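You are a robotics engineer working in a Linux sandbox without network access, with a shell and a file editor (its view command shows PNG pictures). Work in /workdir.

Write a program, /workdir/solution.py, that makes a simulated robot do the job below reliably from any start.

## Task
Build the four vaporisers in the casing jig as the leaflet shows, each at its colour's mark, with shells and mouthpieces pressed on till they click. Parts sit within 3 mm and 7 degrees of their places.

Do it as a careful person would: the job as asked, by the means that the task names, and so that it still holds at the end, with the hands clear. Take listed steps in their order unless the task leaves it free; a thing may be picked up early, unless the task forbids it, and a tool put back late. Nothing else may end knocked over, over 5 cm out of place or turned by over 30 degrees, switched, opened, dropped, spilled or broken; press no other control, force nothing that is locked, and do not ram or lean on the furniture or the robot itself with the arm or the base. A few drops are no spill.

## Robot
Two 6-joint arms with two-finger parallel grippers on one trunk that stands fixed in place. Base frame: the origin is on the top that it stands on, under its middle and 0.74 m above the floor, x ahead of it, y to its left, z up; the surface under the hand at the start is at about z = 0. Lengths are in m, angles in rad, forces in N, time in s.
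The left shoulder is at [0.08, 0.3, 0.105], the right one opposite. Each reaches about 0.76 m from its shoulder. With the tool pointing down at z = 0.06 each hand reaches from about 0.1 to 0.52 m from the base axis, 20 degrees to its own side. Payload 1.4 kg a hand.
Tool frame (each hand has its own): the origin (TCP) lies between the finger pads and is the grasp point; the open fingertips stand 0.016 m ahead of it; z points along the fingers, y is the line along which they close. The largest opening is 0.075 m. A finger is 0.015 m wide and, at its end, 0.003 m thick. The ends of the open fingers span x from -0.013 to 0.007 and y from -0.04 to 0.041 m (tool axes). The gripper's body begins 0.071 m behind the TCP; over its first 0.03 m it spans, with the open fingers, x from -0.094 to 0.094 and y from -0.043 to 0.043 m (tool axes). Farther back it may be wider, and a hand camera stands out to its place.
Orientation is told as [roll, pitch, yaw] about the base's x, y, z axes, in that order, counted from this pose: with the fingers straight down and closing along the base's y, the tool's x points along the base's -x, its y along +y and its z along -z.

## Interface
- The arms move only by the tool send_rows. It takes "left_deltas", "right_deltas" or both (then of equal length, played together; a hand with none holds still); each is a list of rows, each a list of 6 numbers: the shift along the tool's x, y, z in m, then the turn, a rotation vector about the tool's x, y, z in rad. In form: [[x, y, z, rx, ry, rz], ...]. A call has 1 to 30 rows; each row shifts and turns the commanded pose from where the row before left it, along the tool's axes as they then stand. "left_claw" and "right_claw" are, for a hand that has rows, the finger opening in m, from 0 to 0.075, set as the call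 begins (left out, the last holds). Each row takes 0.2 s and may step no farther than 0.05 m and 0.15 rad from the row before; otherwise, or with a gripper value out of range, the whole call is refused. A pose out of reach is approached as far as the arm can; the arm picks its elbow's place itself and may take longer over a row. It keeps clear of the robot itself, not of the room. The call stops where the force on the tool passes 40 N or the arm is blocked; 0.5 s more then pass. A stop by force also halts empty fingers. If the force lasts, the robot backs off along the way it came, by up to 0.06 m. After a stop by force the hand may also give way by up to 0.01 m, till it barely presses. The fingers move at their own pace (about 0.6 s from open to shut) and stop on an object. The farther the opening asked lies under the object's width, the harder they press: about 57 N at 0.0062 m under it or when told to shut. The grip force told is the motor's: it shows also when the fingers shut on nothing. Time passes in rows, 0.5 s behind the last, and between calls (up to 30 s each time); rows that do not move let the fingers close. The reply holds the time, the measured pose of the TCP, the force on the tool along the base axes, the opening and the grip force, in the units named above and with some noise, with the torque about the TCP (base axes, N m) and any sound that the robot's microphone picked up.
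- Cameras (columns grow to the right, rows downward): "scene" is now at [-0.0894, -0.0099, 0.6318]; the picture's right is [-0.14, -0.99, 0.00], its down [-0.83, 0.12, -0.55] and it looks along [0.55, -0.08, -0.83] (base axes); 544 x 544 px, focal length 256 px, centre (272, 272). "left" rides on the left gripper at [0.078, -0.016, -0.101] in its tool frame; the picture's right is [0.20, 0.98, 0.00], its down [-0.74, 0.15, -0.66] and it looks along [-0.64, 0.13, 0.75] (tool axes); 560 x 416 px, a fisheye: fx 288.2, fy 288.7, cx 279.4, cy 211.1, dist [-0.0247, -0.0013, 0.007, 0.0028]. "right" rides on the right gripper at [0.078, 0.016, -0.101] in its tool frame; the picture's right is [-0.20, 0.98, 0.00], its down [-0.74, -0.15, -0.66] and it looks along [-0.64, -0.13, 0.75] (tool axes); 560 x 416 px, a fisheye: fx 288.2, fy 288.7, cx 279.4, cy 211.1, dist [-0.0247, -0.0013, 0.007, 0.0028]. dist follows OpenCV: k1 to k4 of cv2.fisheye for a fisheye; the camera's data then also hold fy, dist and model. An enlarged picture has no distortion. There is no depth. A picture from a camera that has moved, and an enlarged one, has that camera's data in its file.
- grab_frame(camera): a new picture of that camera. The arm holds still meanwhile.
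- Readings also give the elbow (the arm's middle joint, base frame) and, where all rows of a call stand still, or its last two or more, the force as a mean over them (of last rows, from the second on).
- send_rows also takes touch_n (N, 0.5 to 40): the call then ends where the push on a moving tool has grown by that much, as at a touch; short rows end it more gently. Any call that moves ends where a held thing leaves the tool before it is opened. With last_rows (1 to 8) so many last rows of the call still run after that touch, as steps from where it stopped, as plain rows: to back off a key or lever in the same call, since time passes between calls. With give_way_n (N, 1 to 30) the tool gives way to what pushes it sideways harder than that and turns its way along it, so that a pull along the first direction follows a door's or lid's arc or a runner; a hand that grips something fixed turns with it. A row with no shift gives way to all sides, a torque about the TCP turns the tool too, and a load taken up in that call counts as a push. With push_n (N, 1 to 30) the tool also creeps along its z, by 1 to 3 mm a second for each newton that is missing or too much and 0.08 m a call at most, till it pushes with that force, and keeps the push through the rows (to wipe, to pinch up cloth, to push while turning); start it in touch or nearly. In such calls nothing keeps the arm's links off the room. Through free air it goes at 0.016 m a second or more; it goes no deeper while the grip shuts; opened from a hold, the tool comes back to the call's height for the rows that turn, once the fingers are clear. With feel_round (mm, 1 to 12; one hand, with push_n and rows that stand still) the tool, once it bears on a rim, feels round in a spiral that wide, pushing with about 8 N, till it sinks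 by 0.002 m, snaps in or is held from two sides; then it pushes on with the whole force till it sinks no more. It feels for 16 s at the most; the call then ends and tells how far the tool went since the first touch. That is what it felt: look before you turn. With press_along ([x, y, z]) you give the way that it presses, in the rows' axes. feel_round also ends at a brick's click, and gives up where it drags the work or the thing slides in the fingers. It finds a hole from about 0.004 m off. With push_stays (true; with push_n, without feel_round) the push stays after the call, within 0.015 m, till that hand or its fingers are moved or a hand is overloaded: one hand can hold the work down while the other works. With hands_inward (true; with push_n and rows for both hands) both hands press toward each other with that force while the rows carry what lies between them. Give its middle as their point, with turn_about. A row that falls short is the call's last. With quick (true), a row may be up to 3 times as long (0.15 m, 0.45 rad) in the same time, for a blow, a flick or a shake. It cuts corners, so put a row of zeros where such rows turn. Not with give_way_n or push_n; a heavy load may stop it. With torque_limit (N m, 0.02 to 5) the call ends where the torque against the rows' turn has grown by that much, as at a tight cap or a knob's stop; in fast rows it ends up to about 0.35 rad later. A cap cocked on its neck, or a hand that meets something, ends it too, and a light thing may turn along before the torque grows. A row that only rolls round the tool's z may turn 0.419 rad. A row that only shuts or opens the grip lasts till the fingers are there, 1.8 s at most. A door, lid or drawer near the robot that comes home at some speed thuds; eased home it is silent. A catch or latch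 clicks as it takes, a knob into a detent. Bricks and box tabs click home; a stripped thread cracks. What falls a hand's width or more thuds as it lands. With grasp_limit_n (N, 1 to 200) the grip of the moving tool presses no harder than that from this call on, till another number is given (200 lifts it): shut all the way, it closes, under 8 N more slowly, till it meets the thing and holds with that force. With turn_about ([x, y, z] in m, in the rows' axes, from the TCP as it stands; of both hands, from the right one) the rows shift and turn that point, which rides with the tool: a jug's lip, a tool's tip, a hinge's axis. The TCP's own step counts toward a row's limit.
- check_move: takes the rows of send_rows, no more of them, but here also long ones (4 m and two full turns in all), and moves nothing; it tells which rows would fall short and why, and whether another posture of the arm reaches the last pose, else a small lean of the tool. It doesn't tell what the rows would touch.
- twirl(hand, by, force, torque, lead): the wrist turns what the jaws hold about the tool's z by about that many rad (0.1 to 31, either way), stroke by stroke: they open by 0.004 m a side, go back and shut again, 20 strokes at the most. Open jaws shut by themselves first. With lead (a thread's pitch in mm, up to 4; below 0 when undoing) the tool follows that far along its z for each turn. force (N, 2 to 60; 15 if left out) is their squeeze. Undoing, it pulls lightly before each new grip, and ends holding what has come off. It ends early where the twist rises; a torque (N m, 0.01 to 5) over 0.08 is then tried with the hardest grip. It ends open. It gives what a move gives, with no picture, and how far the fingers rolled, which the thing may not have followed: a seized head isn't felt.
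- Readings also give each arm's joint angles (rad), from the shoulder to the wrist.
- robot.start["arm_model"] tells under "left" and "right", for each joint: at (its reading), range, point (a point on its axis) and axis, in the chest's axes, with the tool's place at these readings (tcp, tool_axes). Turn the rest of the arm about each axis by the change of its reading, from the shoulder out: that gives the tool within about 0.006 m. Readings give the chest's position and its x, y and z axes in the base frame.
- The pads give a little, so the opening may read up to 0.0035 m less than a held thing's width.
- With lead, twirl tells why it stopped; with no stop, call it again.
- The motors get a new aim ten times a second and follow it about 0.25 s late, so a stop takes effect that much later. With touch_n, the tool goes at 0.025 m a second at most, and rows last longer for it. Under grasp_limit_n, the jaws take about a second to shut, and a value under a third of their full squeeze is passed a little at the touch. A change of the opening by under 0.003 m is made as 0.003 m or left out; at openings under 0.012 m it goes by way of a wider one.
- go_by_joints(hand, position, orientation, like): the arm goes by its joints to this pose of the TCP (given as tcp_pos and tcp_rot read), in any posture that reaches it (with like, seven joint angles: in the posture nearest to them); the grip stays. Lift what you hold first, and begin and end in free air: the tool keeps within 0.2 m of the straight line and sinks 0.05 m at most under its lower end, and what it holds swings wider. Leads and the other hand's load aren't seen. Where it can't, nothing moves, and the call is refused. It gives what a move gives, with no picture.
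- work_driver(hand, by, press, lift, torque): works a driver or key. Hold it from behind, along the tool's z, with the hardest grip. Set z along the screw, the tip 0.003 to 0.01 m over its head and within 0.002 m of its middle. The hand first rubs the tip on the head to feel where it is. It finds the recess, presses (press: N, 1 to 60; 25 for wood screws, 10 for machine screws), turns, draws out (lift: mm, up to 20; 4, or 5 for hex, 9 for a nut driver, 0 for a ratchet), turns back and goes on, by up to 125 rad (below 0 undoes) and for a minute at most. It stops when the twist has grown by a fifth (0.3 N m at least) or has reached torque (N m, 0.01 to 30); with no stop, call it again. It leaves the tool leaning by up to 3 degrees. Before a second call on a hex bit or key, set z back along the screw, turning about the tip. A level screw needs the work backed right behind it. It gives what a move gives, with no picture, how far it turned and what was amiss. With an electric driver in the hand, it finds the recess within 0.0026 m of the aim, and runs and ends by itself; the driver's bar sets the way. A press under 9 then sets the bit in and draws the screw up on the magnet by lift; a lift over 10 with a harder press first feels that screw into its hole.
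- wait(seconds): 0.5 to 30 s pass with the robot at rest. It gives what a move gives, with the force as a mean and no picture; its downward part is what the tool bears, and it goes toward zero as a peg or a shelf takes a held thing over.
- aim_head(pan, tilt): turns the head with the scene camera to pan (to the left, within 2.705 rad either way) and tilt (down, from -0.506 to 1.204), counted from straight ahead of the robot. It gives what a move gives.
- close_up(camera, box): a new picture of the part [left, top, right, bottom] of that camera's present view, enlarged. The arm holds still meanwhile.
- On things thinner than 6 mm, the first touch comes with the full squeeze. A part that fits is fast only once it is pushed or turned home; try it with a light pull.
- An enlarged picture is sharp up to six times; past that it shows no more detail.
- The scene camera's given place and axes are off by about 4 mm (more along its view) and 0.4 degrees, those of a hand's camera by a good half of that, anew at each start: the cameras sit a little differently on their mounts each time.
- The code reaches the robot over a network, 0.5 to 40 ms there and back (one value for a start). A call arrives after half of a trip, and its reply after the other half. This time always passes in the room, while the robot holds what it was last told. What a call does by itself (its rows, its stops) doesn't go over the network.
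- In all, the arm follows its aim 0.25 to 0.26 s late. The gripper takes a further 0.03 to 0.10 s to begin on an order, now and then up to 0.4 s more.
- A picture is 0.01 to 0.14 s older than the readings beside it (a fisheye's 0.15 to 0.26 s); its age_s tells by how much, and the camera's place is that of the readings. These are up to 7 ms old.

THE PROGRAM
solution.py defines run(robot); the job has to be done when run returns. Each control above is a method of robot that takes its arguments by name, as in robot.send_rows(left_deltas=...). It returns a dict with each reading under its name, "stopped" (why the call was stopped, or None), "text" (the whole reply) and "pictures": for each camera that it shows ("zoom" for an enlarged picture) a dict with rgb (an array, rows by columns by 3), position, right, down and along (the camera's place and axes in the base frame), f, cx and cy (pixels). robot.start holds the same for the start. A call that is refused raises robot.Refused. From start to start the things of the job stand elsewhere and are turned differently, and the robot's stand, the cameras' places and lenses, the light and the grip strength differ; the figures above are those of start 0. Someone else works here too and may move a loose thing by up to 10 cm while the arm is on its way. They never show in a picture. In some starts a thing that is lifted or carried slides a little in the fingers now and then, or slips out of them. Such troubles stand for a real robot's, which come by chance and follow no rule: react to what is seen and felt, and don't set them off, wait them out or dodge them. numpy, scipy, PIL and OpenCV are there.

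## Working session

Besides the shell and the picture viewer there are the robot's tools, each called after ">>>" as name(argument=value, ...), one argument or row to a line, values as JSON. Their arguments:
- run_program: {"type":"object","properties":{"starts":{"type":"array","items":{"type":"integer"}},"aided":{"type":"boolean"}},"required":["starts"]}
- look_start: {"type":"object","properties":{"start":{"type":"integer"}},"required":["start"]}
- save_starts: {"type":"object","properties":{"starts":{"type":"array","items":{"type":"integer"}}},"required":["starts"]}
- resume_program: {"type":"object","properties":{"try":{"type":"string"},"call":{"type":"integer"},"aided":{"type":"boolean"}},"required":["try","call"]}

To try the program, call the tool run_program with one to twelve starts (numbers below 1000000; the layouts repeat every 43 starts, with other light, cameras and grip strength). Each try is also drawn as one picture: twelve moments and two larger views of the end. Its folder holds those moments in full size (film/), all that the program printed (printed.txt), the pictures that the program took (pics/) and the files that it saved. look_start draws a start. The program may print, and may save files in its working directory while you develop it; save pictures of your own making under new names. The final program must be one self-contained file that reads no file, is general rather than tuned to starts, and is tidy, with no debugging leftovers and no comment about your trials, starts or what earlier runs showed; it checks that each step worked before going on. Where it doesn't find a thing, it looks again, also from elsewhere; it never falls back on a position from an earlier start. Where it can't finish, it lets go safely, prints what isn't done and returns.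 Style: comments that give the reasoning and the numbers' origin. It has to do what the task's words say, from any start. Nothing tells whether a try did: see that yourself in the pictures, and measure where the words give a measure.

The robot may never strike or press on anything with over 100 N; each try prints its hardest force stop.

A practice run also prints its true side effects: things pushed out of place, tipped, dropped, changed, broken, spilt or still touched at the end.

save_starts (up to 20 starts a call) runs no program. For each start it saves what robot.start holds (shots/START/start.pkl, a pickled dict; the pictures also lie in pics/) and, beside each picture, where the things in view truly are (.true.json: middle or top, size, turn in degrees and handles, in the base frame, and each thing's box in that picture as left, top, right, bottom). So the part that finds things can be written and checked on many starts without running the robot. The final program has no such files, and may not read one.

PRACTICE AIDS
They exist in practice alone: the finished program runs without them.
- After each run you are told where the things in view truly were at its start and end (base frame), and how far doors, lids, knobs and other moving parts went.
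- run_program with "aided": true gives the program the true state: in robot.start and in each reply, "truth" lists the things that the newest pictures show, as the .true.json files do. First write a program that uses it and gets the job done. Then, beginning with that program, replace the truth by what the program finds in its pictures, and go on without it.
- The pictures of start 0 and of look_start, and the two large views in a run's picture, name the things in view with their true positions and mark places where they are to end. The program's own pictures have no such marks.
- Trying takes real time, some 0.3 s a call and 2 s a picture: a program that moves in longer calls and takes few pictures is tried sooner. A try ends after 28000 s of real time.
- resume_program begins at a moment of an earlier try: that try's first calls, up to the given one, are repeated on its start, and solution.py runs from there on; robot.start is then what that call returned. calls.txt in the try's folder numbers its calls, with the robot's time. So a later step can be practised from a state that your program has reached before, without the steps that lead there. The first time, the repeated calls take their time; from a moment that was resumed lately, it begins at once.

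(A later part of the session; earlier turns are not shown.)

```bash
cd /workdir; cat src/h_bench.py
```

```text
from g_plan import *  # DEV


# ---------------------------------------------------------------------------
# The bench: what stands where, as the cameras last saw it.
# ---------------------------------------------------------------------------
NARROW = 14 * MM  # fingers this close hide little from their camera
HIGH = 95 * MM  # over a core that was not seen, even one that stands on the jig


class Nest:
    """A place in the jig, and the parts built in it so far."""

    def __init__(self, jig, k, colour):
        self.T, self.colour, self.parts = jig.T @ shift((k - 1.5) * PITCH * MM, 0, PLATE * MM), colour, []
        self.doubtful, self.troubles = False, 0

    @property
    def kind(self):
        """What goes in next; None when it is complete."""
        return STEPS[len(self.parts)] if len(self.parts) < len(STEPS) else None

    def takes(self, part):
        return part.kind is self.kind and part.paint in (self.colour, WHITE)

    def seats(self, kind):
        """The ways round that a part may sit, over the cap as that lies."""
        T = self.under(self.parts[0].T if self.parts else self.T, self.T) @ shift(z=kind.level)
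        return [T, T @ HALF_TURN][:1 + kind.symmetric]

    def under(self, T, like):
        """The upright pose on the plate under pose T, the same way round as pose `like`."""
        M = inv(self.T) @ T
        yaw = wrap(np.arctan2(M[1, 0], M[0, 0]), np.pi) + np.pi * (like[:3, 0] @ self.T[:3, 0] < 0)
        return self.T @ pose(rz(yaw), (*M[:2, 3], 0))

    def begun(self, part):
        """The seat of a part that is already on its way there, and needs only a push."""
        for seat in self.seats(part.kind) if part.kind.clicks else ():
            height = np.clip(part.T[2, 3] - seat[2, 3], 0, part.kind.lips[0] - 2 * MM)
            if within(shift(z=height) @ seat, part.T, (0, 0, 0), 4 * MM, 7):
                return seat
        return None


class Bench:
    def __init__(self, robot):
        self.robot, self.rng = robot, np.random.default_rng(0)
        self.arms = [Arm(robot, hand) for hand in ("left", "right")]
        self.parts, self.nests = new_parts(), []
        self.jig, self.leaflet, self.furniture = None, None, []
        self.base = [Thing("pole", POLE_FOOT, shift(5 * MM))] + [
            Thing("plate", ARM_PLATE, shift(*arm.read_foot[:2, 3])) for arm in self.arms]
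        self.out = None  # the arm that is not parked
        self.misread = []  # what the scene camera took for a part, and a hand's camera did not

    def things(self, without=None):
        """All that stands on the bench."""
        held = [arm.held for arm in self.arms]
        return [t for t in self.base + self.furniture + self.parts
                if t.T is not None and t is not without and t not in held]

    def near(self, point, without=None):
        return [t for t in self.things(without) if t.name != "wall" and norm(t.middle - point) < t.shape.radius + 0.12]

    def loose(self):
        """The parts that are not built in, and whose places are known."""
        built = [part for nest in self.nests for part in nest.parts]
        return [part for part in self.parts if part.T is not None and part not in built]

    def missing(self):
        return [part for part in self.parts if part.T is None]

    def distrust(self, part, reading):
        """From now on, only a hand's camera is believed about a part at that place."""
        self.misread.append(Thing(part.name, part.shape, reading.T))
        part.lose(reading.middle)

    def space(self, arm, floor=0.0):
        return Space(arm, self.arms[arm is self.arms[0]], self.things(), floor)

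    # -- Getting about ----------------------------------------------------------

    def travel(self, arm, Q, opening=None, floor=0.0, then=()):
        """Takes an arm to a posture through free air, after parking the other. It sets out only if
        the robot would go on from there to the postures `then`, too."""
        if self.out not in (None, arm):
            self.park()
        self.out = arm
        load = (arm.load, arm.in_hand) if arm.held else None
        width = arm.read("gripper_width") if opening is None else max(opening, arm.opening)
        space = self.space(arm, floor)
        try:
            for _ in range(6):
                path = space.route(arm.posture, Q, width, load, self.rng)
                if not arm.refuses(path, then):
                    break
                if arm.from_barred(np.array([Q, *then])).min() < 5 * MM:
                    raise Barred(f"the {arm.hand} arm would meet the robot itself")
        except Trouble:
            if space.room(arm.posture, width, load) < 5 * MM:  # hemmed in: straight up is the way out
                arm.line(shift(z=40 * MM) @ arm.tool @ shift(z=-15 * MM), step=8 * MM, rest=1)
            raise
        if load:  # DEV
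            dev.say("   carry", len(path), "rows, top %.0f" % (link_frames(arm.foot, path)[-1][:, 2, 3].max() / MM))  # DEV
        arm.follow(path, opening)

    def go(self, arm, *stops, opening=None):
        """Travels to the first of the poses that the tool has to reach."""
        Q = joints_for(arm.foot, np.array(stops))
        if np.isnan(Q).any():
            raise Trouble(f"the {arm.hand} arm is too short")
        self.travel(arm, Q[0], opening, then=Q[1:])

    def park(self):
        if self.out:
            self.travel(self.out, PARKED)
            self.out = None

    def unfold(self):
        """From the start, both hands go straight up and back; nothing has been seen yet."""
        for arm in self.arms:
            if self.jig is None and norm((arm.posture - PARKED) * REACH) > 0.05:
                arm.learn_mount()
                Q = np.linspace(arm.posture, PARKED, 40)
                arm.follow(self.space(arm).timed(Q, np.full(len(Q), FAR)), 40 * MM)

    # -- The scene camera -------------------------------------------------------

    def overview(self, pan=0.0, tilt=1.05):
        """One sharp picture of the bench, put together from enlarged tiles; None without a jig in it."""
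        self.robot.aim_head(pan=pan, tilt=tilt)
        frame = self.robot.grab_frame(camera="scene")["pictures"]["scene"]
        gains = white_balance(frame["rgb"][200:350, 200:350])
        coarse = View(frame, gains)
        jig = self.jig.T if self.jig else find_jig(coarse)
        if jig is None:
            return None
        corners = [(x, jig[1, 3] + y, 0) for x in (-0.05, 0.62) for y in (-0.5, 0.42)]
        uv = np.clip(coarse.pixels(np.array(corners)), 0, coarse.size - 1)
        low, high = uv.min(0) - (0, 12), uv.max(0)
        f = 1000  # gives about 1.3 px per mm at the bench
        zoom, tile = f / frame["f"], coarse.size[0] * frame["f"] / f
        centre = (np.array([frame["cx"], frame["cy"]]) - low) * zoom
        size = tuple(int(n) for n in (high - low) * zoom)
        image, tiles = np.zeros((size[1], size[0], 3), np.uint8), [frame]
        counts = np.ceil((high - low) / (0.98 * tile)).astype(int)
        for u, v in itertools.product(*(np.linspace(a, max(a, b - tile), n) for a, b, n in zip(low, high, counts))):
            u, v = np.clip((u, v), 0, coarse.size - tile)
            box = [float(x) for x in (u, v, u + tile, v + tile)]
            tiles.append(self.robot.close_up(camera="scene", box=box)["pictures"]["zoom"])
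        for picture in tiles:
            k = f / picture["f"]
            M = np.c_[k * np.eye(2), centre - 0.5 - k * (np.array([picture["cx"], picture["cy"]]) - 0.5)]
            cv2.warpAffine(picture["rgb"], M, size, image, cv2.INTER_LINEAR, cv2.BORDER_TRANSPARENT)
        view = View(dict(frame, rgb=image, f=f, cx=centre[0], cy=centre[1]), gains)
        # The jig lies level on the bench, which tells how the camera truly sits.
        prior = spread([6, 6, 12], 0.4, view.C[:3, :3]) + spread(0, [0, 0, 3])
        fit = locate(view, JIG, jig, prior, [part for part in self.parts if part.T is not None], 8 * MM)
        dev.say("jig support", fit.support)  # DEV
        if fit.support < 0.4:
            return None
        if self.jig is None:
            P, ray = fit.world[:3, 3], fit.world[:3, 3] - view.C[:3, 3]
            self.jig = Thing("jig", JIG, pose(rz(np.arctan2(fit.world[1, 0], fit.world[0, 0])), P - ray * P[2] / ray[2]))
            self.nests = [Nest(self.jig, k, colour) for k, colour in enumerate(COLOURS)]
        view.C = self.jig.T @ inv(fit.T)
        return view

    def furnish(self, view):
        """Rack, leaflet and the next station's lid are sought about where the station's plan has them,
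        counted from the jig. The walls and the rest of the next station, with its own leaflet, are just kept clear of."""
        self.furniture = [self.jig]
        for name, shape, (x, y), play in (("rack", RACK, (0, 0.114), 15), ("leaflet", LEAFLET, (0, 0.222), 15),
                                          ("lid", LID, (-0.42, 0.045), 8)):
            prior = spread([play, play, 0.5], [0.1, 0.1, 3])
            fit = max((locate(view, shape, self.jig.T @ shift(x + aside * play * MM, y), prior, slack=2 * play * MM)
                       for aside in (0, -4, 4)), key=lambda f: f.evidence)
            dev.say(name, fit.support, dev.six(gap(self.jig.T @ shift(x, y), fit.world)))  # DEV
            self.furniture.append(Thing(name, shape, fit.world))
        self.leaflet = self.furniture[2]
        self.furniture.append(Thing("wall", LEAFLET, self.jig.T @ shift(-0.635, 0.222)))
        for size, place in (((100, 1400), (0.572, 0)), ((2000, 100), (0, 0.462)), ((420, 420), (-0.7, 0.18))):
            height = 900 if 100 in size else 150
            self.furniture.append(Thing("wall", Shape([block(MIXED, 0, height, *size)], spacing=1), self.jig.T @ shift(*place)))

    def zone(self, P, margin=0.0):
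        """Whether a part of this job can be at P: between lid and wall, and not behind the leaflet."""
        x, y, _ = apply(inv(self.jig.T), P)
        along, behind, _ = apply(inv(self.leaflet.T), P)
        return (-0.37 + margin < x < 0.52 - margin and y < 0.4 - margin and P[0] > -0.08 + margin
                and (behind < 3 * MM - margin or abs(along) > LEAFLET.high[0] + margin))

    def robot_screens(self):
        """The robot as it hides the bench from a camera."""
        screens = [self.base[0]]
        for arm in self.arms:
            screens.append(Thing("foot", ARM_FOOT, shift(*arm.read_foot[:2, 3])))
            screens.append(Thing("upper arm", UPPER_ARM, link_frames(arm.foot, arm.posture)[1]))
        return screens

    def gone(self, view, screens, part):
        """Whether a view shows that a part is not where it was thought."""
        others = self.near(part.middle, part) + screens
        corners = apply(part.T, part.shape.corners)
        if in_sight(view, view.C, corners[corners[:, 2] > part.middle[2]], others).mean() < 0.7:
            return False
        fit = locate(view, part.shape, part.T, spread(2.5, 2), others, 6 * MM, fine=False)
        if fit.support < 0.6:  # DEV
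            dev.say("   doubt", part.name, "%.2f" % fit.support, fit.count, dev.six(gap(part.T, fit.world)))  # DEV
        return fit.support < 0.45 or not within(part.T, fit.world, part.shape.centre, 7 * MM, 12)

    def search(self, view, screens, distance, parts, askew=False):
        """Seeks missing parts in a view. Returns the places of the paint that is still unexplained."""
        search = Search(view, self.furniture[:3] + self.base[1:], screens, self.zone, distance, askew)
        before = [part for part in parts if part.T is None]  # DEV
        search.run(parts, [part for part in self.parts if part.T is not None])
        for part in [part for part in before if part.T is not None]:  # DEV
            dev.say("found", part.name, (part.middle * 1e3).round(), "tilt", round(np.arccos(part.T[2, 2]) / DEG), "askew" * askew)  # DEV
        gain = search.gains()
        paints = {paint for part in parts if part.T is None for paint in (part.paint, BLUE)[:1 + (part.kind is CORE)]}
        return [P for paint in paints for _, _, P in search.patches(gain, paint)]

    def survey(self):
        """Checks the whole bench with the scene camera. Returns the view and what hides things in it."""
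        self.park()
        views = (self.overview(*aim) for aim in ((0, 1.05), (-0.3, 0.95), (0.3, 0.95)))
        view = next((view for view in views if view is not None), None)
        if view is None:
            raise Trouble("the jig is not to be seen")
        self.furnish(view)
        screens = self.robot_screens()
        for part in [part for part in self.loose() if self.gone(view, screens, part)]:
            part.lose()
        for nest in self.nests:  # while the top part is in its place, so are those under it
            top = [part for part in nest.parts if part.kind is not SEAL][-1:]
            nest.doubtful |= any(self.gone(view, screens, part) for part in top)
        return view, screens

    # -- The hand cameras -------------------------------------------------------

    def calibrate(self, arm):
        """Shows the arm the jig from the postures that teach it most."""
        space = self.space(arm, HIGH)
        choices = np.vstack([space.vantages(self.jig.T[:3, 3], (0.22, far), self.rng)[:40] for far in (0.29, 0.4)])
        good, mounted = 0, 0

        def worth(Q):
            read = arm.as_read(Q)
            slopes = arm.slopes(lambda errors: inv(arm.camera(errors, read)) @ self.jig.T)
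            far = norm(arm.camera(None, read)[:3, 3] - self.jig.T[:3, 3]) / 0.25
            return (np.linalg.slogdet(slopes @ arm.doubt @ slopes.T + arm.REST * far ** 2)[1] - 12 * np.log(far)
                    - 2 * norm((Q - arm.posture) * REACH))

        for _ in range(min(10, len(choices))):
            best = np.argmax([worth(Q) for Q in choices])
            self.travel(arm, choices[best], NARROW if mounted else 40 * MM, HIGH)
            choices = np.delete(choices, best, 0)
            if mounted < 2:
                mounted += arm.learn_mount()
            view = arm.look(apply(self.jig.T, JIG.corners) if good else None, 20 * MM)
            before = arm.camera()  # DEV
            fit = arm.find(view, JIG, self.jig.T, np.zeros((6, 6)), self.things(self.jig), trust=0.55)
            dev.fit(view, fit, "calibrate")  # DEV
            dev.say("   surprise %.1f" % fit.surprise, dev.six(gap(before, arm.camera())), "left", dev.six(gap(self.jig.T, fit.world)))  # DEV
            good += fit.support > 0.55 and fit.surprise < 5
            if good == 5:
                break
        dev.say(arm.hand, dev.six(arm.errors[:6]), arm.errors[6:16] / DEG, dev.six(arm.errors[16:]))  # DEV
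        if good < 3:
            raise Trouble(f"the {arm.hand} hand's camera does not find the jig")
        arm.calibrated = True

    def shows(self, lens, C, points, things, margin=4):
        """At which points of the bench a camera would notice a missing part. A core's white pad,
        45 mm higher, is hard to make out against the leaflet."""
        seen = in_sight(lens, C, points, things, margin)
        if any(part.kind is CORE for part in self.missing()):
            seen &= np.isinf(LEAFLET.hit(inv(C) @ self.leaflet.T, unit(apply(inv(C), points + 45 * MM * UP)))[0])
        return seen

    def go_and_see(self, point, distances, points, weights, things, floor=0.0):
        """Takes a hand's camera to where it sees most of the weighted points past the things.
        Returns that arm, or None if neither has a view of the point."""
        options = []
        for arm in self.arms:
            for Q in self.space(arm, floor).vantages(point, distances, self.rng)[:16]:
                tool = link_frames(arm.foot, Q)[-1]
                seen = self.shows(arm.lens, tool @ arm.mount, points, things + [Thing("fingers", fingers_shape(NARROW), tool)])
                options.append((weights[seen].sum() * (1 if arm is self.out else 0.9), arm, Q))
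        if not options:
            return None
        _, arm, Q = max(options, key=lambda option: option[0])
        self.travel(arm, Q, NARROW, floor)
        return arm

    def cells(self):
        """Points all over the bench within the arms' reach, at the height of a part that lies there.
        They are laid out only once, since each missing part keeps a record for each of them."""
        cells = np.array([(x, y, 10 * MM) for x in np.arange(-0.06, 0.62, 0.02) for y in np.arange(-0.85, 0.85, 0.02)
                          if self.zone((x, y, 0)) and np.hypot(x - 0.06, abs(y) - 0.3) < 0.7])
        cells[room_among(self.furniture[:2], np.c_[cells, np.zeros(len(cells))]) < 20 * MM, 2] = 25 * MM
        return cells

    def scout(self, view, screens, hints, looks):
        """Seeks the missing parts with the hands' cameras: where there are hints of them, such as
        unexplained paint, where they were last seen, and where the scene camera's view could not see."""
        cells = self.cells
        free = room_among(self.things() + screens, np.c_[cells, np.zeros(len(cells))]) > 0
        blur = np.exp(-0.5 * (cdist(cells, cells) / 0.04) ** 2)

        def around(P, radius):
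            return 0.0 if P is None else np.exp(-0.5 * (np.linalg.norm((cells - P)[:, :2], axis=1) / radius) ** 2)

        # Things are seldom put down level with the arms' feet or behind them.
        hidden = np.where(self.shows(view, view.C, cells, self.things() + screens), 0.05, 1.0)
        hidden *= 0.15 + ramp(cells[:, 0], -0.02, 0.08)
        for _ in range(looks):
            missing = self.missing()
            if not missing:
                return
            hinted = sum(8 * around(P, 0.02) for P in hints)
            weights = free * sum(part.unseen * (hidden * (1 + 5 * around(part.last_seen, 0.12))
                                                + 3 * around(part.last_seen, 0.04) + hinted) for part in missing)
            point = cells[(blur @ weights).argmax()]
            close, fade = around(point, 0.11) > 0.6, 1 - 0.6 * around(point, 0.04)
            for part in missing:
                part.unseen = part.unseen * fade
            arm = self.go_and_see(point, (0.21, 0.3), cells[close], weights[close],
                                  self.things() + self.robot_screens()[1::2], HIGH)
            if arm is None:
                continue
            view, screens = arm.look(cells[close], 15 * MM), self.robot_screens() + arm.screens()
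            for part in self.loose():
                if norm(part.middle - point) < 0.11 and self.gone(view, screens, part):
                    part.lose()
            for askew in (False, True):
                patches = self.search(view, screens, norm(point - view.C[:3, 3]), self.missing(), askew)
            hints = hints + [P for P in patches if all(norm(P - Q) > 0.03 for Q in hints)]
            seen = close & self.shows(view, view.C, cells, self.things() + screens, 30)
            for part in missing:
                part.unseen = part.unseen * np.where(seen, 0.15, 1)
            dev.scene(view, self.parts, screens)  # DEV
```

```bash
cd /workdir; cat dev/fits.py; python3 dev/fits.py 037 118 124-128; ls runs/037_start118 | head -50; tail -30 runs/037_start118/printed.txt
```

```text
import sys,glob; sys.path.insert(0,'/workdir/dev')
from viz import sheet,cv2
# fits.py run start n1 n2 ... [-c cols] [-s size]
a=sys.argv[1:]; cols=4; size=400
if '-c' in a: i=a.index('-c'); cols=int(a[i+1]); del a[i:i+2]
if '-s' in a: i=a.index('-s'); size=int(a[i+1]); del a[i:i+2]
d=f'/workdir/runs/{int(a[0]):03d}_start{a[1]}'; ims=[]
for t in a[2:]:
    if ':' in t: s,t=t.split(':'); d=f'/workdir/runs/{int(a[0]):03d}_start{s}'
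    lo,hi=(t.split('-')*2)[:2] if '-' not in t else t.split('-')
    ims+=[cv2.imread(f'{d}/fits/{k:03d}.jpg') for k in range(int(lo),int(hi)+1)]
sheet([i for i in ims if i is not None],cols,size=size)
calls.txt
ck0059.pkl
ck0071.pkl
ck0085.pkl
ck0096.pkl
ck0109.pkl
ck0119.pkl
ck0135.pkl
ck0148.pkl
ck0163.pkl
ck0175.pkl
ck0185.pkl
ck0205.pkl
ck0215.pkl
ck0231.pkl
ck0243.pkl
ck0261.pkl
ck0277.pkl
ck0296.pkl
ck0313.pkl
ck0325.pkl
ck0336.pkl
ck0358.pkl
ck0386.pkl
ck0408.pkl
ck0419.pkl
ck0435.pkl
ck0486.pkl
ck0503.pkl
ck0527.pkl
ck0557.pkl
ck0571.pkl
ck0596.pkl
ck0619.pkl
ck0647.pkl
ck0659.pkl
ck0688.pkl
ck0700.pkl
ck0716.pkl
ck0726.pkl
ck0742.pkl
ck0752.pkl
ck0766.pkl
ck0778.pkl
ck0788.pkl
ck0804.pkl
ck0815.pkl
ck0835.pkl
ck0855.pkl
ck0874.pkl
Looking again: the yellow shell slipped out of the left hand.
Looking again: the top seal slipped out of the left hand.
All four vaporisers are built.
```

View /tmp/m.png

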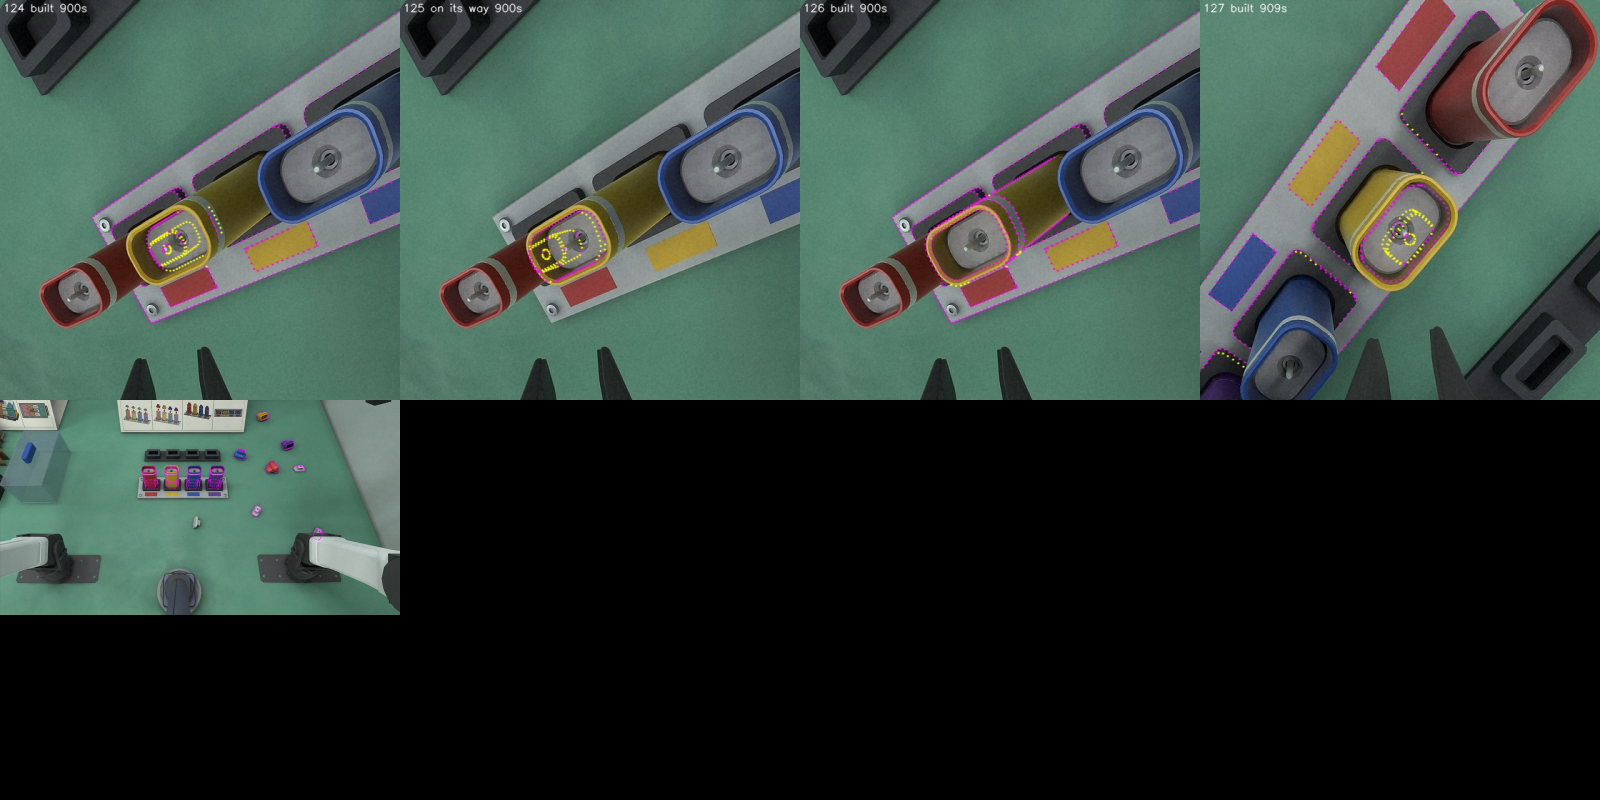

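```bash
cd /workdir; python3 dev/fits.py 037 118 127 133 138 143 124 125 -c 3 -s 600; cat src/c_parts.py
```

```text
from b_shape import *  # DEV

# ---------------------------------------------------------------------------
# The things of the job. Sizes are in mm, measured from their outlines in enlarged pictures.
# A part's origin is the middle of its underside as built, z up, x along its length.
# ---------------------------------------------------------------------------
BODY = (38, 24, 9)  # length, width and corner radius of cap, shell and mouthpiece
BORE = (33.9, 19.8, 7)  # the shell's inside
SPIGOT = (33.6, 19.5, 6.7)  # what cap and mouthpiece push into the shell
BOSS = (16, 9.6, 2.9)  # on top of the seal
LENGTH, BAND = 73.2, 64.5  # of the shell, and the middle of its white band


def inset(outline, by):
    return tuple(size - k * by for size, k in zip(outline, (2, 2, 1)))


def cap_shape(paint):
    return Shape([Piece(paint, ring(0, *inset(BODY, 0.7)), ring(0.6, *BODY), ring(9.9, *BODY)),
                  Piece(paint, ring(9.9, *SPIGOT), ring(15.9, *SPIGOT), ring(17.4, *inset(SPIGOT, 1))),
                  hollow(paint, 17.4, 29, 14, 1.8, deep=1.4)])


def shell_shape(paint):
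    return Shape([block(paint, 0, BAND - 2.6, *BODY), block(WHITE, BAND - 2.6, BAND + 2.6, *BODY),
                  block(paint, BAND + 2.6, LENGTH, *BODY),
                  hollow(paint, LENGTH, *BORE, deep=0.8), hollow(paint, 0, *BORE, facing=-1, deep=0.8)])


@functools.lru_cache
def open_shell(paint):
    """The shell as a tube, through whose mouth the seal can be seen."""
    rings = [ring(z, *outline)[np.arange(28) % 7 % 2 == 0] for z in (0, LENGTH) for outline in (BODY, BORE)]
    return Shape([Piece(paint, *(r[[k - 1, k]] for r in rings), rough=True) for k in range(16)], spacing=1)


def mouthpiece_shape(paint):
    root, tip = (23.6, 11.1, 5), (22.8, 10.5, 5)
    return Shape([Piece(paint, ring(0, *inset(SPIGOT, 1.1)), ring(1.1, *SPIGOT), ring(5, *SPIGOT)),
                  Piece(paint, ring(5, *BODY), ring(12.7, *BODY), ring(19.3, *root)),
                  Piece(paint, ring(19.3, *root), ring(30.1, *tip), ring(31.5, *inset(tip, 1.4))),
                  hollow(paint, 0, 26, 13, 4, facing=-1), hollow(BLACK, 31.5, 8.1, 2.8, 1.3)])


def core_shape(_):
    """Battery towards -x, circuit board towards +x, pad and pin on top. The cell between
    battery and pad mirrors whatever is near, so it has no paint."""
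    pad, battery = (31.5, 18.4, 8), (21.3, 13.1, 1.6)
    return Shape([Piece(WHITE, ring(38, *pad), ring(69.6, *pad), ring(70.5, *inset(pad, 0.9))),
                  Piece(BLUE, ring(3.4, *inset(battery, 1), x=-1.7), ring(4.4, *battery, x=-1.7),
                        ring(20.5, *battery, x=-1.7), ring(21.5, *inset(battery, 1), x=-1.7)),
                  filler(21.5, 38, 21.8, 13, 6, x=-1.1), block(BLACK, 0, 38, 1, 12.1, x=12.2),
                  block(WHITE, 70.5, 80, 2.3, 2.3, 1.1), hollow(WHITE, 70.5, 9.2, 9.2, 4.5)])


def seal_shape(_):
    return Shape([block(WHITE, 0, 2.9, 32.2, 18.4, 6.8),
                  Piece(WHITE, ring(2.9, *BOSS), ring(13.1, *BOSS), ring(13.6, *inset(BOSS, 0.5))),
                  hollow(BLACK, 13.6, 3.4, 3.4, 1.65)], spacing=1.5 * MM)


@functools.lru_cache
def squeezed_seal(axis, width):
    """A seal that is gripped by its boss gives all over, by as much as the boss does."""
    scale = np.where(np.arange(3) == axis, min(width / MM / BOSS[axis], 1), 1)
    return Shape([piece.scaled(scale) for piece in seal_shape(WHITE).pieces], spacing=1.5 * MM)


PITCH = 62  # from nest to nest
PLATE = 6  # the jig's top
NEST = 5.9  # a nest's rim over the plate


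def jig_shape():
    """x runs from the red to the purple nest, y away from the marks; z = 0 is the bench.
    The plate's sides mirror the mat, so only its top has edges."""
    pieces = [block(WHITE, PLATE - 0.1, PLATE, 263.2, 71.5, y=-6.05), filler(0, PLATE - 0.1, 263.2, 71.5, y=-6.05)]
    for k, colour in enumerate(COLOURS):
        x = (k - 1.5) * PITCH
        pieces += [block(BLACK, PLATE, PLATE + NEST, 52.1, 38.05, 4.3, x=x),
                   filler(PLATE + NEST, PLATE + NEST + 0.05, 41, 27, 10, x=x),
                   block(colour, PLATE - 0.1, PLATE + 0.05, 36, 12.9, x=x, y=-30.5)]
    return Shape(pieces, spacing=3 * MM)


JIG = jig_shape()

# Sections through a finger: z, x from, x to, inner and outer face counted from the opening.
FINGER = [(16, -7.2, 5.5, -0.1, 2.8), (-11.1, -30.9, 5.2, 0.85, 7.9), (-46, -62.3, 4.9, 3.0, 22.8),
          (-56, -94, 4.9, 3.5, 26), (-75, -94, 4.9, 3.5, 26)]


def fingers_shape(opening):
    """The gripper as its own camera sees it, in the tool's frame."""
    pieces = [filler(-100, -71, 112, 90, x=-38)]
    for side in (1, -1):
        cuts = [np.array([(x, side * (opening / MM / 2 + y), z) for x in (x0, x1) for y in (y0, y1)]) * MM
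                for z, x0, x1, y0, y1 in FINGER]
        pieces += [Piece(BLACK, *cuts[:2]), Piece(BLACK, *cuts[1:3]), Piece(MIXED, *cuts[2:], rough=True)]
    shape = Shape(pieces); shape.opening = float(opening); return shape  # DEV
    return Shape(pieces)


RACK = Shape([block(BLACK, 0, 4, 244, 40)]
             + [block(BLACK, 4, 20, 42, 28, 3, x=(k - 1.5) * PITCH) for k in range(4)], spacing=3 * MM)
LEAFLET = Shape([Piece(WHITE, ring(0, 424, 190, y=95), ring(258, 424, 4, y=152))], spacing=6 * MM)
LID_HANDLE = block(BLUE, 90, 111.3, 15.3, 55.2, 4)
LID = Shape([LID_HANDLE, filler(0, 92, 118, 200)], spacing=6 * MM)
POLE_FOOT = Shape([block(MIXED, 0, 45, 110, 110, 54)], spacing=1)
ARM_FOOT = Shape([block(MIXED, 0, 135, 72, 72, 30, x=4)], spacing=1)
UPPER_ARM = Shape([block(MIXED, 10, 300, 80, 80, 15)], spacing=1)
ARM_PLATE = Shape([block(BLACK, 0, 3, 72, 204)], spacing=1)


class Kind:
    """A kind of part; heights are in mm, angles in degrees.

    level: the height of its underside over the jig's plate when it is built in.
    rise: how far over that it clears what it goes onto; lips: the heights at which it can catch on an edge.
    rests: the ways it may be found, as (turn from upright, how usual).
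    downs: how else than upright it may be set down, as (tilt that it rests at, tilt that it is let go at, cost).
    lean: the most that the tool may lean to build it in; lever: how far beside it the wrist may then be.
    drop: it may be let fall from so far over its place. squeeze: the grip, in N.
    """

    def __init__(self, name, build, level, rise, lips, rests, downs, lean=31, lever=30, drop=0, squeeze=200, clicks=False):
        self.name, self.level, self.rise, self.lips = name, level * MM, rise * MM, np.array(lips) * MM
        self.coloured, self.symmetric = build not in (core_shape, seal_shape), build is not core_shape
        self.shapes = {paint: build(paint) for paint in (COLOURS if self.coloured else [WHITE])}
        self.centre = next(iter(self.shapes.values())).centre
        self.rests = [(np.eye(3), 1.0)] + rests
        self.ways_down = [(np.eye(3), 0.0, 0.3 * (not self.symmetric))] + [
            (rx(sign * rest * DEG), sign * (tilt - rest) * DEG, cost) for rest, tilt, cost in downs for sign in (1, -1)]
        self.lean, self.lever, self.drop = lean * DEG, lever * MM, drop * MM
        self.squeeze, self.clicks = squeeze, clicks


def sides(turn, degrees, weight):
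    return [(turn(sign * degrees * DEG), weight) for sign in (1, -1)]


# Near the bench the hand can swing through little more than 80 degrees, so a low part is
# turned up by letting it go on an edge: cap and seal fall upright from as far as 60 degrees.
FLAT_DOWNS = [(0, 15, 0.75), (0, 30, 1.5), (0, 45, 2.25)]
CAP = Kind("end cap", cap_shape, 0, NEST, [NEST], [(rx(np.pi), 0.5), (rx(90 * DEG), 0.4), (ry(90 * DEG), 0.1)],
           FLAT_DOWNS + [(90, 100, 2)], lean=50, lever=150, drop=4.5)
CORE = Kind("core", core_shape, 3, 14.4, [14.4], sides(rx, 86, 1) + sides(rx, 69, 0.9) + sides(ry, 86, 0.8)
            + sides(ry, 67, 0.9), [(86, 86, 0)], lean=60, lever=100)
SHELL = Kind("shell", shell_shape, 10, 73, [63.5, 7.4], [(rx(90 * DEG), 1), (ry(90 * DEG), 0.5), (rx(np.pi), 0.6)],
             [(90, 90, 0)], clicks=True)
SEAL = Kind("top seal", seal_shape, 73.5, 9.7, [9.7], [(rx(np.pi), 0.4), (rx(110 * DEG), 0.5), (ry(127 * DEG), 0.1)],
            FLAT_DOWNS + [(110, 110, 2)], lever=150, drop=4.5, squeeze=10)
MOUTHPIECE = Kind("mouthpiece", mouthpiece_shape, 78.2, 8.9, [5],
                  [(rx(111 * DEG), 1), (rx(np.pi), 0.4), (ry(114 * DEG), 0.3)],
                  [(0, 12, 0.6), (0, 24, 1.2), (111, 111, 0)], clicks=True)
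STEPS = (CAP, CORE, SHELL, SEAL, MOUTHPIECE)  # the leaflet's order


class Thing:
    """Something on the bench, at pose T."""

    def __init__(self, name, shape, T):
        self.name, self.shape, self.T = name, shape, T

    @property
    def middle(self):
        return apply(self.T, self.shape.centre)


class Part(Thing):
    """A part of the job. T is None while it is not known where it is."""

    def __init__(self, kind, colour):
        self.kind, self.paint = kind, colour if kind.coloured else WHITE
        super().__init__(f"{COLOURS[colour]} {kind.name}" if kind.coloured else kind.name, kind.shapes[self.paint], None)
        self.doubt = None  # the covariance of T
        self.last_seen = None  # where it was when it was lost
        self.unseen = 1.0  # for each cell of the bench, the odds that it was overlooked there since then
        self.failed = []  # the (arm, grip) pairs that went wrong
        self.carries = 0  # how often it has been set down
        self.clicked = False  # it was heard to go home

    def lose(self, where=None):
        self.last_seen, self.T, self.unseen = self.middle if where is None else where, None, 1.0


def new_parts():
    return [Part(kind, colour) for kind in STEPS for colour in COLOURS]
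```

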